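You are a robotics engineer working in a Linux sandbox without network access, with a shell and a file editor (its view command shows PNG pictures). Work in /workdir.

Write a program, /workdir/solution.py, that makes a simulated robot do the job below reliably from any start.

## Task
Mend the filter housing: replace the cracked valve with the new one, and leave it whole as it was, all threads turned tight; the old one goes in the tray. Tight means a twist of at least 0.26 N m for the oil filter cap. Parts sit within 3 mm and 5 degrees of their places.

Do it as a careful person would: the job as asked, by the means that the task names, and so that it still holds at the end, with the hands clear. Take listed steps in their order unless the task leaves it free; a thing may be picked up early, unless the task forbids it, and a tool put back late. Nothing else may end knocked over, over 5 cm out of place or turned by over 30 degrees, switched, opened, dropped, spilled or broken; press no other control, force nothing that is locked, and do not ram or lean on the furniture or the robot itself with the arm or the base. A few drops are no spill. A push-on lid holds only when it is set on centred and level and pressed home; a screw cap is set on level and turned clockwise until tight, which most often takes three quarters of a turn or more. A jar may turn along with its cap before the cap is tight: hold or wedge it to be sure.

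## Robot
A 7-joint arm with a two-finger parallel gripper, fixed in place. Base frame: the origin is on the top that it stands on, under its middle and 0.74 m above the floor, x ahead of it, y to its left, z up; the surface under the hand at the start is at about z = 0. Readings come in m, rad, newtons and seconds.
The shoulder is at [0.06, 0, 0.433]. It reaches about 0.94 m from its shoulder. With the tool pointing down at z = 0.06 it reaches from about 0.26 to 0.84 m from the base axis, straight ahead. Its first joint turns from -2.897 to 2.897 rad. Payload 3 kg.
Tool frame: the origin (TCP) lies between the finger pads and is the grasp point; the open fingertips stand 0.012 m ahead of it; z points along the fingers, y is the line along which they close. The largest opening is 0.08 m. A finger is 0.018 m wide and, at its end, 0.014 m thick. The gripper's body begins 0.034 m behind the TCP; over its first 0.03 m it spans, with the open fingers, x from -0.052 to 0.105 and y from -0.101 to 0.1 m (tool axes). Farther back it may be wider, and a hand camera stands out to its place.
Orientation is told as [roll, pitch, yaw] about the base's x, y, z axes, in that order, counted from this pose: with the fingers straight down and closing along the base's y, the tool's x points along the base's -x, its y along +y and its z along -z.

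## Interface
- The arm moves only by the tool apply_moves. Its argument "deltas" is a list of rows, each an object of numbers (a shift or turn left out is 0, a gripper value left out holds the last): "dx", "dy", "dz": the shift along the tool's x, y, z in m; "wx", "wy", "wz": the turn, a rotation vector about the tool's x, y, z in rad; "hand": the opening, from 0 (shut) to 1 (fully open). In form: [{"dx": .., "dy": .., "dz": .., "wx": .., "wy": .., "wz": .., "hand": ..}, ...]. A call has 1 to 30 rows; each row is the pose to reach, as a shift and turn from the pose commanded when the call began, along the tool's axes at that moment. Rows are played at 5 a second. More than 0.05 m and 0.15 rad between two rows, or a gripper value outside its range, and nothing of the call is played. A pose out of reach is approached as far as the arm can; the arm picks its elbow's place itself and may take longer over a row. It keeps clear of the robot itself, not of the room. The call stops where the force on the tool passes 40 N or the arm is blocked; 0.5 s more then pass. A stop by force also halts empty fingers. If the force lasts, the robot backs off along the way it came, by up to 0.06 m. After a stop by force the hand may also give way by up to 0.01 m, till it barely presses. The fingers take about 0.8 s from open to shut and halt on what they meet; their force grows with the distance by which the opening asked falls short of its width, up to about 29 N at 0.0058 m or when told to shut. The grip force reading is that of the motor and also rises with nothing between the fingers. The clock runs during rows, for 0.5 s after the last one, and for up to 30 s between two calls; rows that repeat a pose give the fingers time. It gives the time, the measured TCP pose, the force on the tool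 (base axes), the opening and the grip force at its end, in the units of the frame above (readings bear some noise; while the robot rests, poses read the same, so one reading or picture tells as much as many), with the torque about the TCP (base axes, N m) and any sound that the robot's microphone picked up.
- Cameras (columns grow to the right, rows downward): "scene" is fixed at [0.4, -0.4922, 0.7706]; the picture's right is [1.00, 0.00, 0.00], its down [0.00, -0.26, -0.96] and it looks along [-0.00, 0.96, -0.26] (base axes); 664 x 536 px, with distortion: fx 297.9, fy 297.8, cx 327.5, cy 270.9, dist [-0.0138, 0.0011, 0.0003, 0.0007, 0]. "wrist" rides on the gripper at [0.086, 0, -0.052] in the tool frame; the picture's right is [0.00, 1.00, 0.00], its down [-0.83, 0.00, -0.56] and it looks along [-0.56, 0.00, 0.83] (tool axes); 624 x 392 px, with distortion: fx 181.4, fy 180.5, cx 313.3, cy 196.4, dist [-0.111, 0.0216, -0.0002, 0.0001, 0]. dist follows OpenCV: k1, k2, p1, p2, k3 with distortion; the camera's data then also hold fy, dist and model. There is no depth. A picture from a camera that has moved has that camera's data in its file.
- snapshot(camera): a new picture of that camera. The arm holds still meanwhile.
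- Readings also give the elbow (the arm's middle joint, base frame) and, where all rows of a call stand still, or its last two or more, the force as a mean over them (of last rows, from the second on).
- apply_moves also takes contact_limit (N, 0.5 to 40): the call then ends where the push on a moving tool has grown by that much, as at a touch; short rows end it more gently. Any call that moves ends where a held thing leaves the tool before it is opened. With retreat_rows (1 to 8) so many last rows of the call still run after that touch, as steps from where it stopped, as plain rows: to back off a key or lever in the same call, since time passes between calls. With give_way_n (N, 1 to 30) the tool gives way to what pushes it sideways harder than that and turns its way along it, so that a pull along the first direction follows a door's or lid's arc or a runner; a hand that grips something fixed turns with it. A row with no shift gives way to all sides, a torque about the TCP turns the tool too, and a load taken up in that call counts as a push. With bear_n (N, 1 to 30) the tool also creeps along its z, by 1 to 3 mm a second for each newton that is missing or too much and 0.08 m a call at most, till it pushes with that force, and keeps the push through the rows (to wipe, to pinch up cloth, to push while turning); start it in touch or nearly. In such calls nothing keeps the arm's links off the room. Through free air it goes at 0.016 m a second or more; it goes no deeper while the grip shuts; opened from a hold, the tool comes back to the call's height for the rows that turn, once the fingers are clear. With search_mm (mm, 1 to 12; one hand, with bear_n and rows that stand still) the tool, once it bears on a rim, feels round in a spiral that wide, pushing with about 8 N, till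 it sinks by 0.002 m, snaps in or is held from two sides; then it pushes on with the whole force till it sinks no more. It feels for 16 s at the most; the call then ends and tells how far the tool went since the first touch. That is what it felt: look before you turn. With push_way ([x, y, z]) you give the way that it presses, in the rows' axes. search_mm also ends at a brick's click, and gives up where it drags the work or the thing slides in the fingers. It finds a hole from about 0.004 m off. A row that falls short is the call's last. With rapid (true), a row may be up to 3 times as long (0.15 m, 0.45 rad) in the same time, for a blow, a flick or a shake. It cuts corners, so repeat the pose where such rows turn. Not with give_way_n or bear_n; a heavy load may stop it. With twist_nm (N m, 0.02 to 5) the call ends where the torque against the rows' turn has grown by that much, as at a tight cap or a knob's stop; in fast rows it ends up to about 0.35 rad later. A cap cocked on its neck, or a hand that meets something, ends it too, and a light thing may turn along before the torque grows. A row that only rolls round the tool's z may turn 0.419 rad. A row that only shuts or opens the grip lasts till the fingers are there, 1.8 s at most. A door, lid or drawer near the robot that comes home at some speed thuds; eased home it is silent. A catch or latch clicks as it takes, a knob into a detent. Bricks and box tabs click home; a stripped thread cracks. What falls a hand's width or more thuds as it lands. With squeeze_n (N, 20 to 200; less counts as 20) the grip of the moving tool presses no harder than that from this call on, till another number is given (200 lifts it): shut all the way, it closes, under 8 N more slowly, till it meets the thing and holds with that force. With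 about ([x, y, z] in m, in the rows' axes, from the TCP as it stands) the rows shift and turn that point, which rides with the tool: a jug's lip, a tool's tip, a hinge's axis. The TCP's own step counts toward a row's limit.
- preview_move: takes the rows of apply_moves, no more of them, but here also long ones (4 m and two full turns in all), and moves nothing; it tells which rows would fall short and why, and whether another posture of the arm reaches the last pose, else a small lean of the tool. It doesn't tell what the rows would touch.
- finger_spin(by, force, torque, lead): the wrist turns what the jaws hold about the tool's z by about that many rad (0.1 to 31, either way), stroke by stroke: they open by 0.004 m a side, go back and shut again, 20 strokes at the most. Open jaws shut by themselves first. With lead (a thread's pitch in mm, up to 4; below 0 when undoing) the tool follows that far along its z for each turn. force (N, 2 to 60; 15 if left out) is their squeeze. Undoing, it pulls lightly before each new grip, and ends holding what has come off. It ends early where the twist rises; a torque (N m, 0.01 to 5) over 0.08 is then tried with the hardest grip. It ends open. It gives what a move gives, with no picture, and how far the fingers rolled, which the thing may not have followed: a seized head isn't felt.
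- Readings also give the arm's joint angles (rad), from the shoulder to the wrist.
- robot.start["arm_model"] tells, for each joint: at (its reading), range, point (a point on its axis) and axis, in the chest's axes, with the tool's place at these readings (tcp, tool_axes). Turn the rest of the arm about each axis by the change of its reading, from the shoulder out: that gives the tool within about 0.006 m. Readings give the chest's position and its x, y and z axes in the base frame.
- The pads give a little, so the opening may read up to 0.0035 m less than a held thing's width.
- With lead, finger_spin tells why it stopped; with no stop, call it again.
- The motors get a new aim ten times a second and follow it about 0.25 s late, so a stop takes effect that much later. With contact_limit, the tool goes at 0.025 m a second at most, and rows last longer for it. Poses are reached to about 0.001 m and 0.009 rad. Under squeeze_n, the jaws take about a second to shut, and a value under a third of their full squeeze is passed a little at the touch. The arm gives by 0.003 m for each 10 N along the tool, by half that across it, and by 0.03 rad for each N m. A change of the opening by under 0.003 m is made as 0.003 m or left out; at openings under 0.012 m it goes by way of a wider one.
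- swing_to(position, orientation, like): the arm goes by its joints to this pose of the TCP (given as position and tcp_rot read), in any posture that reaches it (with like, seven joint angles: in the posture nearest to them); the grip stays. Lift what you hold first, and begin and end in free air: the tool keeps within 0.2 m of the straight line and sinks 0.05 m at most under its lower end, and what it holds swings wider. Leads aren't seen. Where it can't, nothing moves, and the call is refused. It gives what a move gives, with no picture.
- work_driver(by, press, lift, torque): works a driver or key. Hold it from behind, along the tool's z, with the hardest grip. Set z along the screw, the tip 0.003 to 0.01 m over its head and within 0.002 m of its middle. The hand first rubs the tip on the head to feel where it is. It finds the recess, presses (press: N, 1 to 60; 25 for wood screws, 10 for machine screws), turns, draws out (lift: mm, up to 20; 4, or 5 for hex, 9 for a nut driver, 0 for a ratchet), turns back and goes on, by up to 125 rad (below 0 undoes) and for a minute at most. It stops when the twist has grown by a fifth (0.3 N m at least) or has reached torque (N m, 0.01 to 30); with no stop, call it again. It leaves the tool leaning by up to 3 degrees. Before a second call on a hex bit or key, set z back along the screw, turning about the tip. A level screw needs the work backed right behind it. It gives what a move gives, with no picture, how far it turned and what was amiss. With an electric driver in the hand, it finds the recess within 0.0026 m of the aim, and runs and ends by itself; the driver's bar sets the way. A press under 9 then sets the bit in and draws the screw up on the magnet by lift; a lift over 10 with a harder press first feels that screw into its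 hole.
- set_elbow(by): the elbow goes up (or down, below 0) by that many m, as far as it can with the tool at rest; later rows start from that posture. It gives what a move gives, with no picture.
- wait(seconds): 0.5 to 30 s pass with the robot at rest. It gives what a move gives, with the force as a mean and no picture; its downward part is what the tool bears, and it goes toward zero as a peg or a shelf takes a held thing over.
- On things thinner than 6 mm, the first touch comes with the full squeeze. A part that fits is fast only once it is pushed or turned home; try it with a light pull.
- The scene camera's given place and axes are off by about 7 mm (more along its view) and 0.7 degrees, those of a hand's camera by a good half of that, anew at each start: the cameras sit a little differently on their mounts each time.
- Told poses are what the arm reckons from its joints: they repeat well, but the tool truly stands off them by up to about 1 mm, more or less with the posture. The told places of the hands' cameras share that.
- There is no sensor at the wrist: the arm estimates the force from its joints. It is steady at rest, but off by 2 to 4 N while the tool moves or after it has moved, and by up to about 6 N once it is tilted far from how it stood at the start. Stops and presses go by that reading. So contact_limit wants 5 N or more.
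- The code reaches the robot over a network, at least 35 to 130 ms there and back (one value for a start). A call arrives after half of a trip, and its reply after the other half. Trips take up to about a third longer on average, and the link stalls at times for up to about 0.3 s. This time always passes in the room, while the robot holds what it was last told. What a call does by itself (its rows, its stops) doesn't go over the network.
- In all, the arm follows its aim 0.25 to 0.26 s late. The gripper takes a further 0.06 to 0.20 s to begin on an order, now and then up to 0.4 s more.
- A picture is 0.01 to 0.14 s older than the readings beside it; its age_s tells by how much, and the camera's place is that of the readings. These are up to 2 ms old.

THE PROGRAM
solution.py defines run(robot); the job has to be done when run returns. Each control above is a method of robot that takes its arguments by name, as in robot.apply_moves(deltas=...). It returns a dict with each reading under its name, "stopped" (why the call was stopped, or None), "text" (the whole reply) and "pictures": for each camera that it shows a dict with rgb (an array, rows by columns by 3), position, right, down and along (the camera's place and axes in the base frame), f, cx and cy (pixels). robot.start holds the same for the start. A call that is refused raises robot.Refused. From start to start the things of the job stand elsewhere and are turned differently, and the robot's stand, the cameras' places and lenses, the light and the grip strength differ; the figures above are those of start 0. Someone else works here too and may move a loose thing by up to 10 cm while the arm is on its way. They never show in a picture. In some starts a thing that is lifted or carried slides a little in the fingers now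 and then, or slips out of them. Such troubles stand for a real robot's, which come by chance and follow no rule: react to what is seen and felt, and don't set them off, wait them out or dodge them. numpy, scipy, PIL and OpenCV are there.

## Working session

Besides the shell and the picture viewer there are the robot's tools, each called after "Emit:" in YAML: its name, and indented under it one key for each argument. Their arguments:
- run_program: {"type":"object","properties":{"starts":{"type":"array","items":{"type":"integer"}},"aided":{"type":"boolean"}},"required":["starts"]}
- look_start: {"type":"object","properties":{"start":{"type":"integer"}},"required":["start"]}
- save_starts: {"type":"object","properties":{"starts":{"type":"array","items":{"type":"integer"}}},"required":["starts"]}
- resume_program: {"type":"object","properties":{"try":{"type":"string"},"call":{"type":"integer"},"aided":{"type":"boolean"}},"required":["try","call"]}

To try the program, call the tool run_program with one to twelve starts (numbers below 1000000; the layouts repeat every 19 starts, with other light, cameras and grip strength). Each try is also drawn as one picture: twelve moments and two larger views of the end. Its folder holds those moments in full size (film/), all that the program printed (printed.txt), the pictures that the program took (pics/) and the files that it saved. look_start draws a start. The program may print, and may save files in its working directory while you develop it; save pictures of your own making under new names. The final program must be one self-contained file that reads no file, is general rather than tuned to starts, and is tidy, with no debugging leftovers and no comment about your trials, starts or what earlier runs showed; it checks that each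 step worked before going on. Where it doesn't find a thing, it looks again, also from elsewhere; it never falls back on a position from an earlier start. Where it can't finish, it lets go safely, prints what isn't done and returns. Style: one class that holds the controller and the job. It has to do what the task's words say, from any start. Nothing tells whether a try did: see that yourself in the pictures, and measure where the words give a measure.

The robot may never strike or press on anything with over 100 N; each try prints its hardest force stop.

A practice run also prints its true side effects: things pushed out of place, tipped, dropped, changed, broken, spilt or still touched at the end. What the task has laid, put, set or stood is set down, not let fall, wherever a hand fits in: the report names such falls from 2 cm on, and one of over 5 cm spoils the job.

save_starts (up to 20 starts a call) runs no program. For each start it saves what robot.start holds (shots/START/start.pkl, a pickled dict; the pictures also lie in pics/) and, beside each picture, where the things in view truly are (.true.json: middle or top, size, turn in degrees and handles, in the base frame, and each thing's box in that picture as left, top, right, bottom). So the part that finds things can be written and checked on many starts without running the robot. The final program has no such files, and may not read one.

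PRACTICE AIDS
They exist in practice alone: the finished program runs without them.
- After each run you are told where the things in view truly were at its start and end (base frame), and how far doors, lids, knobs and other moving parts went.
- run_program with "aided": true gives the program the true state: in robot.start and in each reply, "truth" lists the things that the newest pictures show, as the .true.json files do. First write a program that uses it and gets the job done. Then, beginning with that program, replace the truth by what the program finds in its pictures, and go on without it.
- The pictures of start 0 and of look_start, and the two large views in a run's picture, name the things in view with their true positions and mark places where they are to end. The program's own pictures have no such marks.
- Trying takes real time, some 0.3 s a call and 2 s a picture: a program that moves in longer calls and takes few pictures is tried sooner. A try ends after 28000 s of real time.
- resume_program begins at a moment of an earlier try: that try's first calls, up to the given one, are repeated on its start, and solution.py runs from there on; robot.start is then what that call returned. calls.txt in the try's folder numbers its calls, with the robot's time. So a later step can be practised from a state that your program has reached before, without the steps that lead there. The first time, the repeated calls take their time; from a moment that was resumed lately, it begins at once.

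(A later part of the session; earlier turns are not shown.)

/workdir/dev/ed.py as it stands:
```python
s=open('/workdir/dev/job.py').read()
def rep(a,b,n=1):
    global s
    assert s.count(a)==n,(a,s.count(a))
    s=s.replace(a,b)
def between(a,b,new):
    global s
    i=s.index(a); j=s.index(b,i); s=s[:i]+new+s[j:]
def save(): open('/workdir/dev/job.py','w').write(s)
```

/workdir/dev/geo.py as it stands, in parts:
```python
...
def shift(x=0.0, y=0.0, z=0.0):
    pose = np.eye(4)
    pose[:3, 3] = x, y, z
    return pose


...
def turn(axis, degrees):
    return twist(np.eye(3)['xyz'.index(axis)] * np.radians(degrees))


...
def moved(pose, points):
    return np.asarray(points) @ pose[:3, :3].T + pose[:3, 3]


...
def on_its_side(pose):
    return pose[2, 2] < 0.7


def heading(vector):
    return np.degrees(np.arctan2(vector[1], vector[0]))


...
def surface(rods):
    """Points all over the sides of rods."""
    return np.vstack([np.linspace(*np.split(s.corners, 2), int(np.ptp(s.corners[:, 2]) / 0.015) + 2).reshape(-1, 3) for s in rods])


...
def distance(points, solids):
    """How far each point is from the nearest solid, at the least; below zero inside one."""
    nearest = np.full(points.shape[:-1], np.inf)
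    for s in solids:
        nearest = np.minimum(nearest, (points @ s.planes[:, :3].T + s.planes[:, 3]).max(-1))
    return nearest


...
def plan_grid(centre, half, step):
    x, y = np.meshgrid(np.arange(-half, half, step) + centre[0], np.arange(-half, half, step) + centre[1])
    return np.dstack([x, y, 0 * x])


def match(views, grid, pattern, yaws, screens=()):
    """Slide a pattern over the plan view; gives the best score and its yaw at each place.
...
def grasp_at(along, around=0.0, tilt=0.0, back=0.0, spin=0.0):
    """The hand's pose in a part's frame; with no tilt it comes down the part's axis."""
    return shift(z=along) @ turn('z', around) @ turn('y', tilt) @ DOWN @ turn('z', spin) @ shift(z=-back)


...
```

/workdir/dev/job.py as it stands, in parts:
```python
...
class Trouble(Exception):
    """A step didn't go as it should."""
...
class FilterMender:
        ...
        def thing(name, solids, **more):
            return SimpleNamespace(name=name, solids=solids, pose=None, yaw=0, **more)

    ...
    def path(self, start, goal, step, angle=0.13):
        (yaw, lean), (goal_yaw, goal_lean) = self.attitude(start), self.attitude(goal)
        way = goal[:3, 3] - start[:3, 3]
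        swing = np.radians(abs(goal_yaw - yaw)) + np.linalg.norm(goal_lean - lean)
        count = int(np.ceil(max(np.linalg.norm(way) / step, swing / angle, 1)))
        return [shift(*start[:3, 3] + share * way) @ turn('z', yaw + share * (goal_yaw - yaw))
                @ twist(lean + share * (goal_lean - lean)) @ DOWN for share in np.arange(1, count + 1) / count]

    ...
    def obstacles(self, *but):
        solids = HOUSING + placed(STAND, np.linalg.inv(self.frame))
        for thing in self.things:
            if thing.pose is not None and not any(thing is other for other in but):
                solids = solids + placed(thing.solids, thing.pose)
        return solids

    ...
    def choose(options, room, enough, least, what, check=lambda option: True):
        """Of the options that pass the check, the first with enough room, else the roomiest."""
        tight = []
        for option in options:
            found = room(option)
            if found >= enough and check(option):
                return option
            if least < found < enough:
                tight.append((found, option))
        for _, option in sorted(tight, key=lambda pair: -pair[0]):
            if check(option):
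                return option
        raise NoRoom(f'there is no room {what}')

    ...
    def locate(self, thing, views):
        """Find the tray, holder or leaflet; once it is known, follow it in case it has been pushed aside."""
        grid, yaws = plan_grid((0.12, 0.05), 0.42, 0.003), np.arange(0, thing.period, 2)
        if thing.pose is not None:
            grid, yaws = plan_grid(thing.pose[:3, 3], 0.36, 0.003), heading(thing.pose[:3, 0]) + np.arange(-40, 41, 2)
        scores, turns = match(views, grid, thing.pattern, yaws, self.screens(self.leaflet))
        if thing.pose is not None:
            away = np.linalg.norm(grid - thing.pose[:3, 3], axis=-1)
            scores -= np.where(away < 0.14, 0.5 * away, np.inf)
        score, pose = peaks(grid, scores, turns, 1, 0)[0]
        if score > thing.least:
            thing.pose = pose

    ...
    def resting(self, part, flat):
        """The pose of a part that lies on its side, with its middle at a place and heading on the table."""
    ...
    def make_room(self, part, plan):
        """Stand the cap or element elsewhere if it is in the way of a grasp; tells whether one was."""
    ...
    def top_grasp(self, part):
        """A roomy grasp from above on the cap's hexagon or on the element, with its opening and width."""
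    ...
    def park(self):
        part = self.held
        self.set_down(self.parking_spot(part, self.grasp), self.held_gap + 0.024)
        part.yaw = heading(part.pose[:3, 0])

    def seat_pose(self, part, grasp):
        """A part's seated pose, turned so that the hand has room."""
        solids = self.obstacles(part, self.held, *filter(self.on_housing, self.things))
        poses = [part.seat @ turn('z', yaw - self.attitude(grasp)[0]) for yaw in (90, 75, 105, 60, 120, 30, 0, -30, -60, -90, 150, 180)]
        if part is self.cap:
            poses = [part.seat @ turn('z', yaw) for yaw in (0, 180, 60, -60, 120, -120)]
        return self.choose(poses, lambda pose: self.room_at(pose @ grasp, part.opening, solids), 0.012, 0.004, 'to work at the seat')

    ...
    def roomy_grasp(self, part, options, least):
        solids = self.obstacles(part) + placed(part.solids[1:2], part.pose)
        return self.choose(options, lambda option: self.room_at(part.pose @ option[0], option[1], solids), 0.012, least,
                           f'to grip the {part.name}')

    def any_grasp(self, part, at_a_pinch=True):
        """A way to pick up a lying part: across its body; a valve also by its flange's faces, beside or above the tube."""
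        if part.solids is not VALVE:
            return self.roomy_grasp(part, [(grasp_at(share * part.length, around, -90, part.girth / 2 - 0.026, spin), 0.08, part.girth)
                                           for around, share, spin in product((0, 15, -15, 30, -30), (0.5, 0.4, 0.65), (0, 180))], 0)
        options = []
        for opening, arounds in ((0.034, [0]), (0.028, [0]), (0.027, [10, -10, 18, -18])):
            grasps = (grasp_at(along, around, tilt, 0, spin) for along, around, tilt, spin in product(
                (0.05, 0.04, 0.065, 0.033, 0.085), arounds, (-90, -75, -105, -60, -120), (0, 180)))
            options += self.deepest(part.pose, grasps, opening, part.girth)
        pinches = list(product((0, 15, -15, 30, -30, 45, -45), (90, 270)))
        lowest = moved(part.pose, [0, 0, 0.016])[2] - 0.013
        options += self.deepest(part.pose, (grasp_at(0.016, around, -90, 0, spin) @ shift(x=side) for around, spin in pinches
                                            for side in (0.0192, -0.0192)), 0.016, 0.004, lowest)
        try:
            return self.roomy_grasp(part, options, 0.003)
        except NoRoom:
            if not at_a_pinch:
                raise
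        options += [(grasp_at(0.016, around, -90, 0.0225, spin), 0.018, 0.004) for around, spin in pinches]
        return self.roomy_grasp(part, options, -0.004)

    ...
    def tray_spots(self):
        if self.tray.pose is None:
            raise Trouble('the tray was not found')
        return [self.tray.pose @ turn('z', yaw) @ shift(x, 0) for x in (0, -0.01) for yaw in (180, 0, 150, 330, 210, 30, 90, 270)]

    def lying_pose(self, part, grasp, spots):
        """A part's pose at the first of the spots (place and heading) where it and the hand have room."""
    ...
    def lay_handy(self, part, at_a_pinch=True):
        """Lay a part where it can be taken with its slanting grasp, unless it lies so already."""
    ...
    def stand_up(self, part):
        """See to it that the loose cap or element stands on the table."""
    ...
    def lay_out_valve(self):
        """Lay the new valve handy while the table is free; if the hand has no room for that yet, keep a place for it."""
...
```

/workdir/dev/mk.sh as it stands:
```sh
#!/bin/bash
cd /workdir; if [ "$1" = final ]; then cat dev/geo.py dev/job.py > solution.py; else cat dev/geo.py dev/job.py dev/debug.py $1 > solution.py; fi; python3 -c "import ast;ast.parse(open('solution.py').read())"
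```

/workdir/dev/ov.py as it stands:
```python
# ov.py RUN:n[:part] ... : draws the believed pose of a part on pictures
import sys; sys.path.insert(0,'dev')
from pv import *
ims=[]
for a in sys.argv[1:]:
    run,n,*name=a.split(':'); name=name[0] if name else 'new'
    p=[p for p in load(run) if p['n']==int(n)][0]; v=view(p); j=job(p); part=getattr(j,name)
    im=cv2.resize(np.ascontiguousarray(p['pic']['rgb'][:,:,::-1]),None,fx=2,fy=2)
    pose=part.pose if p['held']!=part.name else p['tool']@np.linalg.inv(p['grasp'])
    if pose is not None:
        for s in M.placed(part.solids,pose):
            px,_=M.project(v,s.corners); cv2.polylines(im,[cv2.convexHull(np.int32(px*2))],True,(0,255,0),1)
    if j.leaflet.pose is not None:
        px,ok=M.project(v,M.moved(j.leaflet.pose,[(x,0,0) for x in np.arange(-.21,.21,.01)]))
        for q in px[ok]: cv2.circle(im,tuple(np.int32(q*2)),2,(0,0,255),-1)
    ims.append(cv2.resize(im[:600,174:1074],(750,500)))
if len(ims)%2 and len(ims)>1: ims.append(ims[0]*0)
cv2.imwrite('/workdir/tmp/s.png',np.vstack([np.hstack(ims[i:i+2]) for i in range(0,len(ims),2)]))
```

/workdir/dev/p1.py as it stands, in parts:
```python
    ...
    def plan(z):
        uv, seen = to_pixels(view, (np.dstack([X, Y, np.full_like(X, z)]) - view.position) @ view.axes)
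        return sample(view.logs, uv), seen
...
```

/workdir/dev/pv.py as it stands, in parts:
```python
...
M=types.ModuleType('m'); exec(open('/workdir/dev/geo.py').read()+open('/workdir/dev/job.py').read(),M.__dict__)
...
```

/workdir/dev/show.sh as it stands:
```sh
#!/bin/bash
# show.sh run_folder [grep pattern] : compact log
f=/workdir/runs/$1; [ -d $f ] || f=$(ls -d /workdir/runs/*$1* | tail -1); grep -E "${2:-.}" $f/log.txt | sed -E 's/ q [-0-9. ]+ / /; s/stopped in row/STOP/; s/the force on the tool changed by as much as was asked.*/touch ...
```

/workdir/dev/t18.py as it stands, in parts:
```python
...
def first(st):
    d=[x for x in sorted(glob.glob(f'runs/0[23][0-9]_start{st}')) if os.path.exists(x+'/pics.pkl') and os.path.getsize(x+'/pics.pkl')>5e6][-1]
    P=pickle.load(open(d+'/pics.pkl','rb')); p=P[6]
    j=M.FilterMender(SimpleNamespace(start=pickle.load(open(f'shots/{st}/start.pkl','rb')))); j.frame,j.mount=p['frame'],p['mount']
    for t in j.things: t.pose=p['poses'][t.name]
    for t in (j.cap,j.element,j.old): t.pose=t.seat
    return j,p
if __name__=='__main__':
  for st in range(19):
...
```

```bash
cd /workdir && cat > /tmp/e.py <<'E'
import sys; sys.path.insert(0,'/workdir/dev')
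from ed import *
rep("plan_grid((0.12, 0.05), 0.42, 0.003), np.arange(0, thing.period, 2)","plan_grid((0.12, 0.05), 0.42, 0.004), np.arange(0, thing.period, 2)")
between("            return self.roomy_grasp(part, [(grasp_at(share * part.length","        options = []","""            grasps = (grasp_at(share * part.length, around, tilt, part.girth / 2 - 0.023, spin) for tilt, around, share, spin in product(
                (-90, -70, -110), (0, 15, -15, 30, -30), (0.5, 0.35, 0.65, 0.25, 0.75), (0, 180)))
            return self.roomy_grasp(part, [(grasp, 0.08, part.girth) for grasp in grasps], -0.002)
""")
save()
E
python3 /tmp/e.py; cat > dev/mc2.py <<'E'
# offline Monte Carlo of the planning chain with a toppled part
import sys,time; sys.path.insert(0,'dev')
from t18 import *
from multiprocessing import Pool
def go(a):
    st,seed=a; r=np.random.default_rng([st,seed]); j,p=first(st); t0=time.process_time(); which=seed%4
    out=[]; f=lambda P,z=0:'(%d,%d)'%tuple((M.moved(P,[0,0,z])[:2]*1000).round())
    def take(part,plan):
        for _ in range(4):
            try: g,o,w=plan(part)
            except M.NoRoom:
                if not j.make_room(part,plan): raise
                continue
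            j.held,j.grasp,j.held_gap=part,g,w; return
        raise M.Trouble('loop')
    def set_down(pose,o):
        out.append(j.held.name[:3]+('_' if M.on_its_side(pose) else '')+f(pose,.05)); j.held.pose=pose; j.held=None
    def topple(part,spot):
        for _ in range(200):
            c=spot[:2,3]*r.uniform(.3,1.1)+r.normal(0,.04,2); part.pose=None
            pose=j.resting(part,M.shift(*c)@M.turn('z',r.uniform(0,360)))
            if c[1]>-.22 and M.distance(M.moved(pose,M.surface(part.solids)),[s for s in j.obstacles(part) if s.corners[:,2].max()>.01]).min()>-.002: break
        part.pose=pose; j.held=None; out.append('['+part.name[:3]+f(pose,.05)+'h%d]'%M.heading(pose[:3,2])); j.stand_up(part)
    j.take,j.set_down,j.rise=take,set_down,lambda *a:0
    try:
        j.held_gap=.03; j.lay_out_valve()
        j.held,j.grasp=j.cap,M.grasp_at(j.HEX_GRIP,60); j.park()
        if which==0: topple(j.cap,j.cap.pose)
        j.held,j.grasp=j.element,j.top_grasp(j.element)[0]; j.park()
        if which==1: topple(j.element,j.element.pose)
        j.seat_pose(j.old,j.VALVE_GRASP); j.old.pose=j.lying_pose(j.old,j.VALVE_GRASP,j.tray_spots())
        j.lay_handy(j.new); take(j.new,j.slanting_grasp); j.new.pose=j.seat_pose(j.new,j.grasp); j.held=None
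        for k,q in ((2,j.element),(3,j.cap)):
            if which==k: topple(q,q.pose)
            take(q,j.top_grasp); q.pose=j.seat_pose(q,j.grasp); j.held=None
    except M.Trouble as e: out.append('FAIL '+str(e))
    return st,seed,' '.join(out),round(time.process_time()-t0)
if __name__=='__main__':
    n=int(sys.argv[1]); sts=[int(a) for a in sys.argv[2:]] or range(19)
    R=Pool(os.cpu_count()).map(go,[(st,s) for st in sts for s in range(n)],1)
    F=[r for r in R if 'FAIL' in r[2]]
    for r in F: print(*r[:2],r[2][r[2].find('['):].replace('there is no room ',''),r[3])
    print(len(F),'of',len(R),'max cpu',max(r[3] for r in R))
E
nproc; time OMP_NUM_THREADS=1 python3 dev/mc2.py 8
```

```text
2
1 1 [ele(-162,126)h-148] FAIL to grip the element 2
1 5 [ele(-52,88)h-21] FAIL to grip the element 2
2 6 [ele(-186,152)h-30] FAIL to grip the element 3
4 1 [ele(-137,111)h22] FAIL to grip the element 2
7 4 [cap(15,104)h-91] FAIL to grip the cap 3
7 5 [ele(-5,120)h-28] FAIL to grip the element 3
8 1 [ele(-29,-128)h15] ele_(3,-142) FAIL to put the element down 4
8 5 [ele(-16,-158)h75] ele_(-17,-162) FAIL to put the element down 4
10 1 [ele(-59,120)h-17] FAIL to grip the element 2
13 1 [ele(169,-4)h77] FAIL to grip the element 3
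13 2 [ele(173,101)h178] FAIL to grip the element 3
17 3 [cap(-90,112)h170] FAIL to grip the cap 3
12 of 152 max cpu 5
real	3m30.752s
user	6m48.071s
sys	0m1.564s
```

```bash
cd /workdir; cp dev/job.py dev/job_v3.py; cp dev/geo.py dev/geo_v3.py; dev/mk.sh
```

```text
(no output)
```

Emit:
run_program:
  starts: [76,77,78,79,80,81,82,83,84,85]
  aided: true

```text
start 76: the program ran to its end; ended at 661 s after 331 calls; force stops 0; side effects: none; picture: runs/039_start76/film.png
truly, at the start (base frame, m): new valve middle [0.275, 0.618, 0.013], turned -174.0 degrees; oil filter cap middle [0.23, 0.364, 0.106], turned 45.0 degrees; scrap tray top [0.506, 0.484, 0.004], turned 45.0 degrees
truly, at the end (base frame, m): oil filter cap middle [0.23, 0.364, 0.106], turned -135.0 degrees; cracked valve middle [0.51, 0.481, 0.018], turned 135.0 degrees; scrap tray top [0.506, 0.484, 0.004], turned 45.0 degrees; valve holder middle [0.392, 0.569, 0.01], turned 45.0 degrees; leaflet middle [0.064, 0.651, 0.133], turned 45.0 degrees; tray middle [0.506, 0.484, 0.014], turned 45.0 degrees
calls 331 sim 661.0 cpu 28

start 77: the program ran to its end; ended at 659 s after 325 calls; force stops 0; side effects: none; picture: runs/039_start77/film.png
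truly, at the start (base frame, m): new valve middle [0.495, 0.487, 0.013], turned 84.0 degrees; oil filter cap middle [0.406, 0.329, 0.106], turned 45.0 degrees; scrap tray top [0.682, 0.449, 0.004], turned 45.0 degrees
truly, at the end (base frame, m): oil filter cap middle [0.406, 0.329, 0.106], turned -135.0 degrees; cracked valve middle [0.682, 0.457, 0.018], turned 135.0 degrees; scrap tray top [0.682, 0.449, 0.004], turned 45.0 degrees; leaflet middle [0.197, 0.501, 0.133], turned 43.0 degrees; valve holder middle [0.569, 0.534, 0.01], turned 45.0 degrees; tray middle [0.682, 0.449, 0.014], turned 45.0 degrees
calls 325 sim 658.5 cpu 29

start 78: the program ran to its end; ended at 679 s after 324 calls; force stops 0; side effects: none; picture: runs/039_start78/film.png
truly, at the start (base frame, m): new valve middle [0.303, 0.553, 0.013], turned 11.0 degrees; oil filter cap middle [0.3, 0.364, 0.106], turned 45.0 degrees; scrap tray top [0.576, 0.485, 0.004], turned 45.0 degrees; leaflet middle [0.131, 0.602, 0.133], turned 44.0 degrees
truly, at the end (base frame, m): oil filter cap middle [0.3, 0.364, 0.106], turned 46.0 degrees; cracked valve middle [0.579, 0.478, 0.017], turned 136.0 degrees; scrap tray top [0.576, 0.485, 0.004], turned 45.0 degrees; leaflet middle [0.131, 0.602, 0.133], turned 44.0 degrees; valve holder middle [0.463, 0.569, 0.01], turned 45.0 degrees; tray middle [0.576, 0.485, 0.014], turned 45.0 degrees
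calls 324 sim 678.7 cpu 29

start 79: the program ran to its end; ended at 663 s after 331 calls; force stops 0; side effects: none; picture: runs/039_start79/film.png
truly, at the start (base frame, m): new valve middle [0.609, -0.28, 0.016], turned -170.0 degrees; oil filter cap middle [0.47, -0.265, 0.106], turned -45.0 degrees; scrap tray top [0.591, -0.541, 0.004], turned -45.0 degrees; leaflet middle [0.701, -0.086, 0.133], turned -47.0 degrees
truly, at the end (base frame, m): oil filter cap middle [0.47, -0.265, 0.106], turned -46.0 degrees; cracked valve middle [0.594, -0.536, 0.018], turned 45.0 degrees; scrap tray top [0.591, -0.541, 0.004], turned -45.0 degrees; leaflet middle [0.701, -0.086, 0.133], turned -47.0 degrees; valve holder middle [0.675, -0.428, 0.01], turned -45.0 degrees; tray middle [0.591, -0.541, 0.014], turned -45.0 degrees
calls 331 sim 662.5 cpu 28

start 80: the program ran to its end; ended at 1246 s after 642 calls; force stops 0; side effects: none; picture: runs/039_start80/film.png
truly, at the start (base frame, m): new valve middle [0.459, 0.702, 0.013], turned -52.0 degrees; oil filter cap middle [0.336, 0.4, 0.106], turned 45.0 degrees; scrap tray top [0.611, 0.52, 0.004], turned 45.0 degrees; leaflet middle [0.09, 0.553, 0.133], turned 58.0 degrees
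truly, at the end (base frame, m): oil filter cap middle [0.336, 0.4, 0.106], turned -15.0 degrees; cracked valve middle [0.607, 0.522, 0.018], turned 135.0 degrees; scrap tray top [0.611, 0.52, 0.004], turned 45.0 degrees; leaflet middle [0.09, 0.553, 0.133], turned 58.0 degrees; valve holder middle [0.498, 0.605, 0.01], turned 45.0 degrees; tray middle [0.611, 0.52, 0.014], turned 45.0 degrees
fit_valve: the new valve is not down on its seat
fit_valve: the new valve slipped out of the fingers
fit_cap: the cap slipped out of the fingers
fit_cap: the cap slipped out of the fingers
fit_cap: the cap could not be gripped
fit_cap: the cap slipped out of the fingers
calls 642 sim 1245.6 cpu 124

start 81: the program ran to its end; ended at 669 s after 316 calls; force stops 1, the hardest at 46 N; side effects: none; picture: runs/039_start81/film.png
truly, at the start (base frame, m): new valve middle [0.492, 0.362, 0.013], turned 14.0 degrees; oil filter cap middle [0.336, 0.4, 0.106], turned 45.0 degrees; scrap tray top [0.612, 0.52, 0.004], turned 45.0 degrees; leaflet middle [0.283, 0.62, 0.133], turned 44.0 degrees; valve holder middle [0.499, 0.605, 0.01], turned 45.0 degrees
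truly, at the end (base frame, m): oil filter cap middle [0.336, 0.4, 0.106], turned 45.0 degrees; cracked valve middle [0.607, 0.523, 0.018], turned 135.0 degrees; scrap tray top [0.612, 0.52, 0.004], turned 45.0 degrees; leaflet middle [0.283, 0.62, 0.133], turned 44.0 degrees; valve holder middle [0.499, 0.605, 0.01], turned 45.0 degrees; tray middle [0.612, 0.52, 0.014], turned 45.0 degrees
calls 316 sim 669.3 cpu 29

start 82: the program ran to its end; ended at 584 s after 233 calls; force stops 0; side effects: filter element on the floor; picture: runs/039_start82/film.png
truly, at the start (base frame, m): new valve middle [0.392, 0.422, 0.016], turned -99.0 degrees; oil filter cap middle [0.265, 0.329, 0.106], turned 45.0 degrees; scrap tray top [0.541, 0.449, 0.004], turned 45.0 degrees; leaflet middle [0.144, 0.517, 0.133], turned 43.0 degrees
truly, at the end (base frame, m): oil filter element middle [0.403, -0.086, -0.713], turned -128.0 degrees; new valve middle [0.435, 0.273, 0.013], turned -83.0 degrees; oil filter cap middle [0.509, 0.603, 0.058], turned -74.0 degrees; cracked valve middle [0.264, 0.328, 0.079], turned 45.0 degrees; scrap tray top [0.541, 0.449, 0.004], turned 45.0 degrees; leaflet middle [0.144, 0.517, 0.133], turned 43.0 degrees
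remove_element: the element slipped out of the fingers
remove_element: the element was not found
remove_element: the element was not found
remove_element: the element was not found
remove_element: the element was not found
Not done: remove element, remove valve, fit valve, fit element, fit cap
calls 233 sim 583.6 cpu 209

start 83: the program ran to its end; ended at 822 s after 416 calls; force stops 0; side effects: none; picture: runs/039_start83/film.png
truly, at the start (base frame, m): new valve middle [0.367, 0.552, 0.013], turned 39.0 degrees; oil filter cap middle [0.23, 0.435, 0.106], turned 45.0 degrees; scrap tray top [0.505, 0.555, 0.004], turned 45.0 degrees
truly, at the end (base frame, m): oil filter cap middle [0.23, 0.435, 0.106], turned 45.0 degrees; cracked valve middle [0.501, 0.56, 0.018], turned 135.0 degrees; scrap tray top [0.505, 0.555, 0.004], turned 45.0 degrees; leaflet middle [0.108, 0.685, 0.133], turned 44.0 degrees; valve holder middle [0.392, 0.64, 0.01], turned 45.0 degrees; tray middle [0.505, 0.555, 0.014], turned 45.0 degrees
fit_valve: a pose was out of reach
calls 416 sim 821.5 cpu 49

start 84: the program ran to its end; ended at 511 s after 241 calls; force stops 0; side effects: valve new on the floor; picture: runs/039_start84/film.png
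truly, at the start (base frame, m): new valve middle [0.466, 0.466, 0.013], turned -109.0 degrees; oil filter cap middle [0.3, 0.435, 0.106], turned 45.0 degrees; scrap tray top [0.576, 0.555, 0.004], turned 45.0 degrees; leaflet middle [0.19, 0.575, 0.133], turned 44.0 degrees
truly, at the end (base frame, m): oil filter element middle [0.339, 0.296, 0.046], turned -105.0 degrees; new valve middle [0.651, 0.422, -0.726], turned -24.0 degrees; oil filter cap middle [0.359, 0.219, 0.058], turned -75.0 degrees; cracked valve middle [0.575, 0.555, 0.018], turned 135.0 degrees; scrap tray top [0.576, 0.555, 0.004], turned 45.0 degrees; leaflet middle [0.19, 0.575, 0.133], turned 44.0 degrees; valve holder middle [0.463, 0.64, 0.01], turned 45.0 degrees; tray middle [0.576, 0.555, 0.014], turned 45.0 degrees
lay_out_valve: the new valve slipped out of the fingers
fit_valve: there is no room to grip the new valve
fit_valve: there is no room to grip the new valve
fit_valve: there is no room to grip the new valve
fit_valve: there is no room to grip the new valve
fit_valve: there is no room to grip the new valve
Not done: fit valve, fit element, fit cap
calls 241 sim 510.8 cpu 116

start 85: the program ran to its end; ended at 1056 s after 469 calls; force stops 0; side effects: none; picture: runs/039_start85/film.png
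truly, at the start (base frame, m): new valve middle [0.374, 0.616, 0.013], turned 42.0 degrees; oil filter cap middle [0.265, 0.47, 0.106], turned 45.0 degrees; scrap tray top [0.541, 0.591, 0.004], turned 45.0 degrees
truly, at the end (base frame, m): oil filter element middle [0.261, 0.29, 0.046], turned -15.0 degrees; new valve middle [0.254, 0.54, 0.042], turned -142.0 degrees; oil filter cap middle [0.081, 0.442, 0.058], turned -76.0 degrees; cracked valve middle [0.536, 0.595, 0.018], turned 135.0 degrees; scrap tray top [0.541, 0.591, 0.004], turned 45.0 degrees
fit_valve: the new valve is not down on its seat
fit_valve: the new valve was not found
fit_valve: the new valve was not found
fit_valve: the new valve was not found
fit_valve: the new valve was not found
Not done: fit valve, fit element, fit cap
calls 469 sim 1055.7 cpu 312
```

```bash
cd /workdir; echo == 82; dev/show.sh 039_start82 '.' 150 | grep -B14 -m1 'TROUBLE the element slipped' | grep -v ' fit '; echo == 84; dev/show.sh 039_start84 '.' 150 | grep -B16 -m1 'TROUBLE the new valve slipped' | grep -v ' fit '; dev/show.sh 039_start84 'RECOV|FOUND new' 170 | head -8
```

```text
== 82
118 set_fingers<shut_on<remove_element t253 p 0.0 0.1 124.4 F -1 2 3 Tz0.03 gap53.8 
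119 set_fingers<shut_on<remove_element t254 p 0.0 0.1 124.4 F -1 2 3 Tz0.03 gap53.8 
120 draw_element_off<remove_element<attempt t254 p -1.9 0.7 124.5 F 5 -2 2 Tz-0.02 gap53.8 
121 draw_element_off<remove_element<attempt t255 p -2.6 1.4 132.2 F 7 -2 -11 Tz-0.14 gap53.8 
122 draw_element_off<remove_element<attempt t257 p -3.4 1.6 145.0 F 6 -3 -10 Tz0.01 gap53.8 
123 draw_element_off<remove_element<attempt t258 p -3.7 2.0 157.0 F 6 -3 -10 Tz0.04 gap53.8 
124 draw_element_off<remove_element<attempt t259 p -4.3 2.1 168.5 F 6 -3 -10 Tz0.00 gap53.8 
125 draw_element_off<remove_element<attempt t260 p -4.5 2.2 180.2 F 6 -1 -10 Tz-0.08 gap53.8 
126 draw_element_off<remove_element<attempt t261 p -5.2 2.1 192.8 F 6 -1 -11 Tz-0.05 gap53.8 
127 draw_element_off<remove_element<attempt t262 p -5.8 3.3 208.0 F 1 1 -1 Tz-0.02 gap53.8 
128 draw_element_off<remove_element<attempt t264 p -6.1 3.3 220.5 F 2 1 0 Tz-0.08 gap53.8 
129 move<travel<set_down t265 p -5.9 3.3 232.6 F 1 -0 0 Tz-0.18 gap53.8 
130 swing<travel<set_down t267 p -24.4 -104.8 232.4 F 1 0 1 Tz0.03 gap53.8 
131 swing<travel<set_down t269 p -47.1 -158.0 232.9 F -0 -1 2 Tz-0.02 gap2.3 the held thing left the tool; the commanded pose is now the measured one 
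   TROUBLE the element slipped out of the fingers
== 84
   FOUND new valve 139.2 -95.7 13.1 err 0.0 -1.0 0.1 tilt 95/95
36 swing<travel<picture_from t89 p 145.4 -59.8 300.4 F 0 1 0 Tz-0.01 gap16.5 
37 move<travel<picture_from t94 p 146.1 -59.7 186.2 F 3 -1 0 Tz0.09 gap16.5 
38 move<travel<picture_from t98 p 145.7 -59.5 111.9 F 2 0 -1 Tz0.11 gap16.5 
39 snapshot picture<picture_from<take
   NOT FOUND new valve 139 -95 13
40 move<take<lay_handy t102 p 146.2 -59.7 52.7 F 1 -1 1 Tz0.03 gap16.5 
41 feel<take<lay_handy t104 p 146.2 -59.7 31.4 F 1 0 0 Tz0.07 gap16.5 
42 feel<take<lay_handy t106 p 145.9 -60.0 26.7 F 1 -1 0 Tz0.14 gap16.5 
43 set_fingers<shut_on<take t107 p 146.0 -60.2 26.9 F 1 -1 1 Tz0.09 gap3.9 
44 set_fingers<shut_on<take t107 p 146.0 -60.2 27.0 F 1 -1 1 Tz0.09 gap3.9 
45 move<rise<lay_handy t108 p 145.9 -60.7 56.9 F 3 0 1 Tz0.07 gap3.9 
46 move<travel<set_down t111 p 145.9 -60.5 92.8 F 1 1 0 Tz0.03 gap3.9 
47 swing<travel<set_down t113 p 112.1 -132.9 92.6 F 2 1 -0 Tz0.14 gap3.9 
48 swing<travel<set_down t115 p 66.2 -179.2 93.1 F 3 0 0 Tz0.03 gap3.9 
49 move<travel<set_down t117 p 66.2 -179.2 63.0 F 1 0 -0 Tz0.05 gap0.0 STOP 7: the held thing left the tool; the commanded pose is now t
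   TROUBLE the new valve slipped out of the fingers
   FOUND new valve 140.5 -96.5 13.1 err 1.3 -1.8 0.1 tilt 95/95
   NOT FOUND new valve 139 -95 13
   FOUND new valve 139.2 -95.7 13.1 err 0.0 -1.0 0.1 tilt 95/95
   NOT FOUND new valve 139 -95 13
   NOT FOUND new valve 239 -257 -726
   FOUND new valve 177.9 92.2 45.4 err -61.3 348.7 771.4 tilt 92/95
   RECOVERED new valve 239 -257 -726 t95; il filter cap -0 0 106 t0;
   NOT FOUND new valve 239 -257 -726
```

```bash
cd /workdir && echo == 85; dev/show.sh 039_start85 '.' 150 | grep -B32 -m1 'TROUBLE the new valve is not' | grep -v ' fit '; dev/show.sh 039_start85 'RECOV' 170 | head -2; echo == 80; dev/show.sh 039_start80 '.' 150 | grep -B24 -m1 'TROUBLE the new valve is not' | grep -v ' fit '
```

```text
== 85
196 move<travel<fit_valve t404 p 62.3 -172.3 171.7 F 1 -1 1 Tz-0.09 gap18.2 
197 swing<travel<fit_valve t405 p 42.8 -216.0 172.0 F 3 -0 2 Tz-0.10 gap18.2 
198 swing<travel<fit_valve t406 p 1.5 -215.1 171.9 F 3 0 1 Tz-0.06 gap18.2 
199 swing<travel<fit_valve t407 p -32.9 -164.1 172.3 F 2 -1 -0 Tz-0.09 gap18.2 
200 swing<travel<fit_valve t409 p -35.9 -83.5 171.9 F 2 -0 -4 Tz0.01 gap18.2 
201 swing<travel<fit_valve t410 p -0.5 -5.5 171.4 F 3 0 -4 Tz0.07 gap18.2 
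202 move<travel<fit_valve t411 p 0.1 -6.3 160.6 F 3 -0 -2 Tz0.31 gap18.2 
203 snapshot picture<_hold<fit_valve
   HOLD new valve err -0.3 4.0 -0.5 tilt 0.3/3
204 feel<fit_valve<attempt t415 p 0.3 -6.6 135.3 F 0 -2 -2 Tz0.13 gap18.2 
205 feel<fit_valve<attempt t417 p 0.4 -6.6 128.5 F 2 0 -2 Tz0.27 gap18.2 STOP 10: touch
206 press<fit_valve<attempt t434 p 4.5 -11.1 127.3 F 2 0 5 Tz0.16 gap18.2 the tool went since the first touch: [0.0062, -0.0004, -0.0015]
207 fit_valve<attempt<run t435 p 1.6 -9.4 127.0 F 7 -1 4 Tz0.18 gap18.2 
208 press<fit_valve<attempt t438 p 2.3 -8.2 126.9 F 4 0 23 Tz0.19 gap18.2 
209 press<fit_valve<attempt t440 p 2.7 -6.9 125.9 F 2 2 28 Tz0.03 gap18.2 
210 press<fit_valve<attempt t443 p 2.6 -6.1 125.3 F 3 3 27 Tz0.14 gap18.2 
211 press<fit_valve<attempt t446 p 2.5 -6.0 124.8 F 3 2 26 Tz0.08 gap18.2 
212 press<fit_valve<attempt t448 p 2.4 -5.9 123.8 F 3 7 29 Tz0.16 gap18.2 
213 press<fit_valve<attempt t451 p 2.1 -5.9 123.4 F 3 4 26 Tz0.10 gap18.2 
214 set_fingers<let_go<fit_valve t452 p 1.8 -5.7 123.3 F 2 1 -1 Tz0.10 gap40.1 
215 move<rise<fit_valve t453 p -0.6 -8.1 160.3 F 2 1 -4 Tz0.03 gap40.1 
216 move<travel<probe t455 p -0.9 -8.3 197.2 F 4 1 -5 Tz0.11 gap40.1 
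217 swing<travel<probe t456 p -39.0 -16.1 196.8 F 4 1 -3 Tz0.39 gap40.1 
218 swing<travel<probe t458 p -45.0 -31.3 196.7 F 1 1 -1 Tz0.12 gap40.1 
219 swing<travel<probe t459 p -25.2 -31.3 197.6 F -2 0 -1 Tz0.00 gap40.1 
220 swing<travel<probe t461 p -0.1 0.1 196.7 F 1 0 2 Tz0.01 gap40.1 
221 set_fingers<travel<probe t462 p 0.1 -0.1 196.8 F 0 -0 2 Tz-0.06 gap0.0 
222 move<travel<probe t464 p -0.2 -1.0 173.3 F -0 -0 1 Tz0.22 gap0.0 
223 feel<probe<push_home t469 p 0.3 0.1 150.0 F 1 1 2 Tz0.13 gap0.0 
224 feel<probe<push_home t473 p 0.6 0.8 134.4 F 1 -0 2 Tz0.10 gap0.0 
   PROBE 121.9
225 move<rise<push_home t474 p 1.0 2.1 155.2 F -0 1 -1 Tz-0.16 gap0.0 
   TROUBLE the new valve is not down on its seat
   RECOVERED new valve 44 58 43 t139; il filter cap -150 110 58 t0; ilter element -130 -125 46 t0; cracked valve 280 -104 18 t95;
   RECOVERED new valve 41 57 42 t138; il filter cap -150 110 58 t0; ilter element -130 -125 46 t0; cracked valve 280 -104 18 t95;
== 80
210 press<fit_valve<attempt t434 p 4.5 -1.4 126.6 F -2 -1 8 Tz-0.71 gap18.0 the tool went since the first touch: [-0.0003, 0.006, -0.0023]
211 fit_valve<attempt<run t435 p 1.3 -5.8 126.3 F -1 -0 7 Tz-0.30 gap18.0 
212 press<fit_valve<attempt t438 p 2.0 -6.3 126.2 F -4 -1 24 Tz-0.36 gap18.0 
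213 press<fit_valve<attempt t440 p 2.5 -6.8 125.5 F -5 -1 29 Tz-0.59 gap18.0 
214 press<fit_valve<attempt t443 p 2.5 -7.2 124.8 F -6 -2 28 Tz-0.68 gap18.0 
215 press<fit_valve<attempt t445 p 2.0 -7.0 124.0 F -4 -2 28 Tz-0.50 gap18.0 
216 press<fit_valve<attempt t448 p 1.8 -7.2 123.3 F -3 -2 26 Tz-0.25 gap18.0 
217 press<fit_valve<attempt t450 p 2.3 -7.5 122.4 F -4 -2 29 Tz-0.59 gap18.0 
218 press<fit_valve<attempt t453 p 2.6 -7.9 121.7 F -4 -3 27 Tz-0.61 gap18.0 
219 press<fit_valve<attempt t456 p 2.4 -7.5 120.6 F -4 -3 30 Tz-0.29 gap18.0 
220 press<fit_valve<attempt t458 p 2.3 -7.6 119.9 F -3 -2 25 Tz-0.26 gap18.0 
221 set_fingers<let_go<fit_valve t460 p 2.0 -7.6 119.8 F -1 0 1 Tz-0.28 gap40.0 
222 move<rise<fit_valve t461 p 0.1 -5.6 159.1 F -3 0 0 Tz-0.56 gap40.0 
223 move<travel<probe t462 p 0.2 -6.2 196.8 F -2 -1 -0 Tz-0.58 gap40.0 
224 swing<travel<probe t464 p -36.3 -13.0 196.5 F -1 0 -0 Tz-0.23 gap40.0 
225 swing<travel<probe t465 p -43.1 -28.3 196.8 F -1 1 0 Tz-0.19 gap40.0 
226 swing<travel<probe t466 p -26.4 -29.1 196.3 F -1 -1 -1 Tz-0.24 gap40.0 
227 swing<travel<probe t468 p 0.0 0.5 197.1 F -0 -0 -0 Tz-0.22 gap40.0 
228 set_fingers<travel<probe t469 p 0.0 0.3 197.0 F -0 -0 -0 Tz-0.23 gap0.0 
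229 move<travel<probe t471 p -0.3 -0.5 172.8 F 0 0 0 Tz-0.07 gap0.0 
230 feel<probe<push_home t476 p 0.2 -0.7 149.7 F -1 -0 3 Tz-0.17 gap0.0 
231 feel<probe<push_home t480 p 0.2 -0.5 133.6 F -0 0 2 Tz-0.03 gap0.0 
   PROBE 121.1
232 move<rise<push_home t480 p 0.5 -0.2 153.4 F -1 -0 0 Tz-0.26 gap0.0 
   TROUBLE the new valve is not down on its seat
```

```bash
cd /workdir && for r in 76 77 78 79 80 81 83 85; do echo -n "$r: "; dev/show.sh 039_start$r 'HOLD new' | sed 's/   HOLD new valve//' | tr '\n' '|'; echo; done; dev/show.sh 039_start85 '.' 150 | grep -B44 -m1 'TROUBLE the new valve is not' | grep -v ' fit ' | head -12;  dev/show.sh 039_start80 '.' 150 | grep -B44 -m1 'TROUBLE the new valve is not' | grep -v ' fit ' | head -20; python3 dev/pv.py 039_start85 | tr ')' '\n' | grep hold | tr '\n' ' '; python3 dev/pv.py 039_start80 | tr ')' '\n' | grep hold| tr '\n' ' '
```

```text
76:  err -0.9 -1.7 1.1 tilt 94.9/96| err -0.4 -1.1 -0.9 tilt 0.4/1|
77:  err 0.0 0.1 0.3 tilt 94.6/94| err 0.6 -0.6 0.3 tilt 0.1/1|
78:  err -0.6 -0.3 0.4 tilt 94.7/95| err -0.4 -0.0 1.4 tilt 0.2/1|
79:  err -1.2 -0.2 -0.5 tilt 94.9/95| err 0.2 -0.1 0.7 tilt 0.1/0|
80:  err 1.1 -1.8 0.2 tilt 94.9/94| err -0.5 -8.7 -0.9 tilt 0.2/5| err 0.2 -0.7 -0.7 tilt 0.3/0|
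81:  err 1.3 -0.1 0.1 tilt 94.7/95| err 0.5 0.5 0.5 tilt 0.4/1|
83:  err -0.1 1.1 1.4 tilt 95.0/95| err 0.6 0.8 -0.6 tilt 94.9/94| err -0.3 -1.5 0.5 tilt 0.3/2|
85:  err 0.2 0.4 0.8 tilt 94.9/95| err -0.3 4.0 -0.5 tilt 0.3/3|
186 swing<travel<picture_from t381 p 61.8 -173.6 300.1 F 3 1 2 Tz-0.09 gap36.0 
187 move<travel<picture_from t387 p 62.0 -172.8 185.6 F 1 -1 3 Tz0.06 gap36.0 
188 move<travel<picture_from t391 p 61.9 -173.8 101.2 F 2 -1 3 Tz0.15 gap36.0 
189 snapshot picture<picture_from<take
   FOUND new valve 99.3 -175.5 13.1 err -0.3 -0.4 -0.9 tilt 95/95
190 move<take<fit_valve t394 p 61.8 -172.2 40.7 F 2 1 4 Tz-0.04 gap36.0 
191 feel<take<fit_valve t397 p 62.3 -172.1 19.1 F -0 0 2 Tz0.12 gap36.0 
192 feel<take<fit_valve t398 p 62.3 -172.4 15.2 F 2 -0 4 Tz0.13 gap36.0 
193 set_fingers<shut_on<take t399 p 62.3 -172.3 15.2 F 2 -0 4 Tz0.15 gap18.2 
194 set_fingers<shut_on<take t400 p 62.3 -172.3 15.2 F 2 0 4 Tz0.15 gap18.2 
195 move<rise<fit_valve t401 p 62.8 -172.1 55.4 F 1 -0 2 Tz-0.14 gap18.2 
196 move<travel<fit_valve t404 p 62.3 -172.3 171.7 F 1 -1 1 Tz-0.09 gap18.2 
193 move<travel<picture_from t387 p 105.5 -193.2 186.1 F -1 0 1 Tz-0.16 gap36.0 
194 move<travel<picture_from t391 p 105.2 -192.7 106.4 F -1 -0 1 Tz-0.05 gap36.0 
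195 snapshot picture<picture_from<take
   FOUND new valve 70.9 -178.0 20.9 err 0.2 -1.7 6.9 tilt 100/95
196 move<take<fit_valve t394 p 105.1 -194.2 45.1 F -2 -1 -1 Tz-0.06 gap36.0 
197 feel<take<fit_valve t397 p 105.5 -193.7 25.0 F -3 -1 1 Tz-0.21 gap36.0 
198 feel<take<fit_valve t398 p 105.1 -193.7 20.8 F -2 -0 1 Tz-0.01 gap36.0 
199 set_fingers<shut_on<take t399 p 105.1 -193.7 20.7 F -2 -0 1 Tz-0.01 gap18.1 
200 set_fingers<shut_on<take t400 p 105.1 -193.7 20.7 F -2 -0 1 Tz-0.01 gap18.1 
201 move<rise<fit_valve t402 p 105.0 -193.6 60.9 F -2 -0 0 Tz-0.24 gap18.1 
202 move<travel<fit_valve t404 p 105.6 -193.4 172.4 F -1 -1 -1 Tz-0.31 gap18.1 
203 swing<travel<fit_valve t406 p 62.7 -114.0 172.2 F -2 -2 1 Tz-0.66 gap18.1 
204 swing<travel<fit_valve t408 p 28.2 -50.1 172.1 F -1 -1 0 Tz-0.32 gap18.1 
205 swing<travel<fit_valve t410 p -0.2 -6.5 172.3 F -2 -2 0 Tz-0.47 gap18.1 
206 move<travel<fit_valve t411 p 0.2 -6.0 160.4 F -2 -1 1 Tz-0.44 gap18.1 
207 snapshot picture<_hold<fit_valve
   HOLD new valve err -0.5 -8.7 -0.9 tilt 0.2/5
208 feel<fit_valve<attempt t414 p 0.1 -5.7 135.4 F -4 -1 3 Tz-0.54 gap18.1 
209 feel<fit_valve<attempt t417 p 0.4 -5.7 128.8 F -1 -1 1 Tz-0.44 gap18.1 STOP 11: touch
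210 press<fit_valve<attempt t434 p 4.5 -1.4 126.6 F -2 -1 8 Tz-0.71 gap18.0 the tool went since the first touch: [-0.0003, 0.006, -0.0023]
, (34, '_hold' , (104, '_hold' , (130, '_hold' , (153, '_hold' , (157, '_hold' , (203, '_hold' , (34, '_hold' , (111, '_hold' , (137, '_hold' , (160, '_hold' , (164, '_hold' , (207, '_hold' , (311, '_hold' , (343, '_hold' , (559, '_hold' 
```

```bash
cd /workdir && dev/show.sh 039_start80 '.' 150 | sed -n '/^16[5-9] snap\|^17[0-9] snap/,/^195 /p' | grep -E 'snap|fit new|FOUND new' | head -24; python3 dev/pv.py 039_start76 | tr ')' '\n' | grep hold | tr '\n' ' '; python3 dev/pv.py 039_start83 | tr ')' '\n' | grep hold| tr '\n' ' '; python3 dev/ov.py 039_start85:203 039_start80:207 039_start80:311 039_start85:34
```

```text
169 snapshot picture<remove_valve<attempt
175 snapshot picture<picture_from<take
   NOT FOUND new valve 71 -176 14
179 snapshot picture<picture_from<survey
182 snapshot picture<picture_from<survey
186 snapshot picture<picture_from<survey
190 snapshot picture<picture_from<survey
   fit new valve 70 -178 13 h-24 t95 share 0.59
   fit new valve 71 -177 21 h-24 t100 share 0.79
   fit new valve 72 -177 22 h156 t80 share 0.56
   FOUND new valve 70.9 -177.1 20.9 err 0.2 -0.8 6.9 tilt 100/95
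195 snapshot picture<picture_from<take
, (35, '_hold' , (105, '_hold' , (131, '_hold' , (154, '_hold' , (158, '_hold' , (189, '_hold' , (221, '_hold' , (249, '_hold' , (35, '_hold' , (104, '_hold' , (131, '_hold' , (155, '_hold' , (159, '_hold' , (217, '_hold' , (239, '_hold' , (302, '_hold' , (331, '_hold' 
```

View /workdir/tmp/s.png

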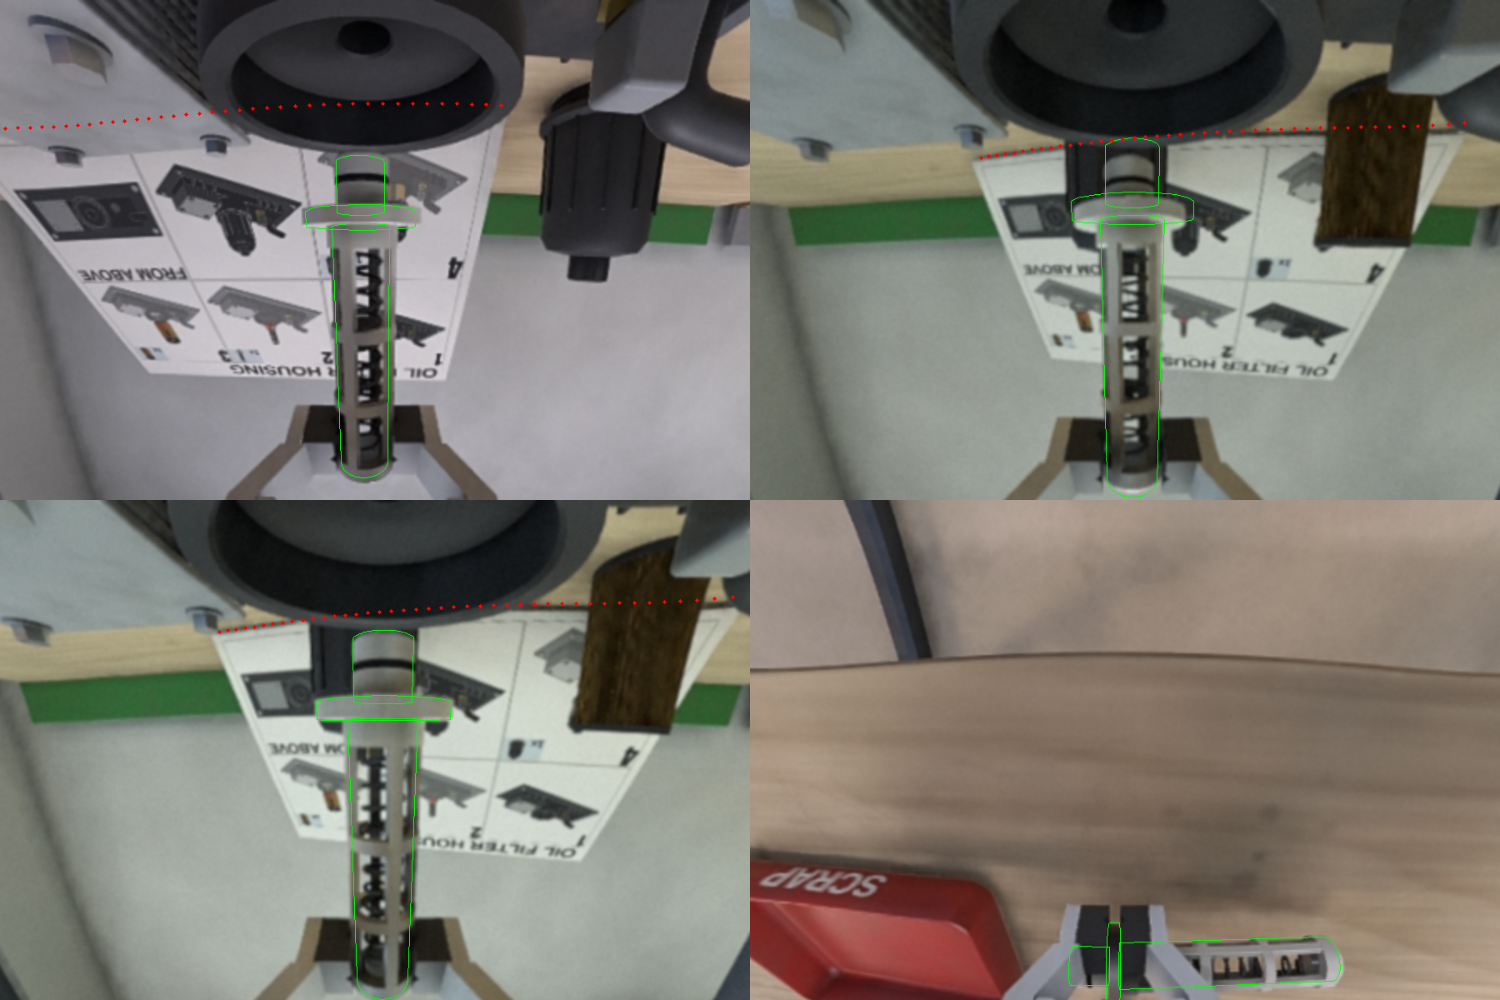

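```bash
cd /workdir && cat > dev/t27.py <<'E'
import glob,re,sys,os
for d in sorted(glob.glob('/workdir/runs/'+sys.argv[1])):
    if not os.path.exists(d+'/log.txt'): continue
    out=[]
    for l in open(d+'/log.txt'):
        m=re.match(r'\d+ (\S+) t(\d+) p (\S+) (\S+) (\S+) F (\S+) (\S+) (\S+)',l)
        if 'HOLD new' in l and 'tilt 0' in l: out.append('H'+l.split('err')[1].split('tilt')[0].strip().replace(' ',','))
        if m and re.match(r'(feel|press)<fit_valve',m[1]):
            if m[1][0]=='f' and 'stopped' not in l and float(m[5])>130: continue
            out.append(m[1][0]+('S' if 'went since' in l else '')+'%.1f/%s'%(float(m[5]),m[8])+('!' if 'heard' in l else ''))
            if 'went since' in l: out[-1]+='(%ds)'%(int(m[2])-t)
        if m: t=int(m[2])
        if m and 'probe<push_home' in l and out and not any('P' in o for o in out): pr=1
    if out: print(d.split('/')[-1][:12].replace('start',''),' '.join(out)[:170])
E
python3 dev/t27.py '03[3459]_*'
```

```text
033_0 H0.3,-0.6,0.6 f124.9/5 p118.9/19 p116.1/23! p115.6/24 p115.6/25
033_1 H0.1,0.3,0.8 f124.2/-1 p116.5/19! p116.4/24 p116.4/28
033_12 H-0.3,0.6,1.5 f124.4/-2 p116.4/19! p116.3/25 p116.1/27
033_14 H-0.3,-3.2,-0.3 f129.0/2 pS119.7/8(8s) p115.1/21! p115.0/24
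033_17 H0.5,-0.3,-0.5 f123.2/3 p114.5/18! p114.5/25
033_18 H-0.2,0.2,0.3 f124.8/1 p115.7/18! p115.7/25
034_59 H-0.4,-0.7,-1.2 f123.3/5 p117.9/20 p114.6/23! p114.6/25
034_63 H-0.1,-0.0,0.2 f121.8/1 p116.0/19! p115.9/25
034_64 H-0.8,-1.6,-0.2 f128.6/-0 pS118.9/7(5s) p114.7/21! p114.6/25
034_66 H0.5,-0.3,0.2 f125.1/-2 p115.5/17! p115.5/25
034_69 H-1.0,0.5,0.6 f125.4/3 p116.2/18! p116.2/24 p115.9/28
035_57 H1.3,1.0,1.3 f125.5/-1 p116.2/18! p116.1/25
035_60 H-0.5,0.3,0.2 f128.2/3 pS118.2/11(17s) p118.1/24 p115.1/25! p114.8/28
035_61 H0.5,2.3,0.7 f122.5/-2 p115.0/18! p114.9/25
035_65 H-0.6,-0.6,0.4 f124.1/-1 p114.9/18! p114.9/25
035_70 H0.9,0.1,0.5 f125.1/0 p116.4/18! p116.4/25 p115.9/28 p115.8/25
035_71 H0.0,-0.1,-0.4 f119.5/-1 p113.8/20! p113.6/25
035_74 H0.1,0.0,-0.5 f121.3/3 p115.4/20! p115.3/25
039_76 H-0.4,-1.1,-0.9 f127.9/3 pS118.5/7(4s) p114.0/21! p113.9/25
039_77 H0.6,-0.6,0.3 f124.3/-3 p116.1/18! p116.1/25
039_78 H-0.4,-0.0,1.4 f125.8/0 p116.4/18! p116.4/25 p116.1/27
039_79 H0.2,-0.1,0.7 f123.8/-0 p115.9/19! p115.9/25
039_80 H-0.5,-8.7,-0.9 f128.8/1 pS126.6/8(17s) p126.2/24 p125.5/29 p124.8/28 p124.0/28 p123.3/26 p122.4/29 p121.7/27 p120.6/30 p119.9/25 H0.2,-0.7,-0.7 f127.0/1 pS118.7/7(4s) p1
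039_81 H0.5,0.5,0.5 f123.5/-7 p115.8/19! p115.8/25
039_83 H-0.3,-1.5,0.5 f129.6/3 pS120.2/9(6s) p116.0/20! p116.0/25
039_85 H-0.3,4.0,-0.5 f128.5/-2 pS127.3/5(17s) p126.9/23 p125.9/28 p125.3/27 p124.8/26 p123.8/29 p123.4/26
```

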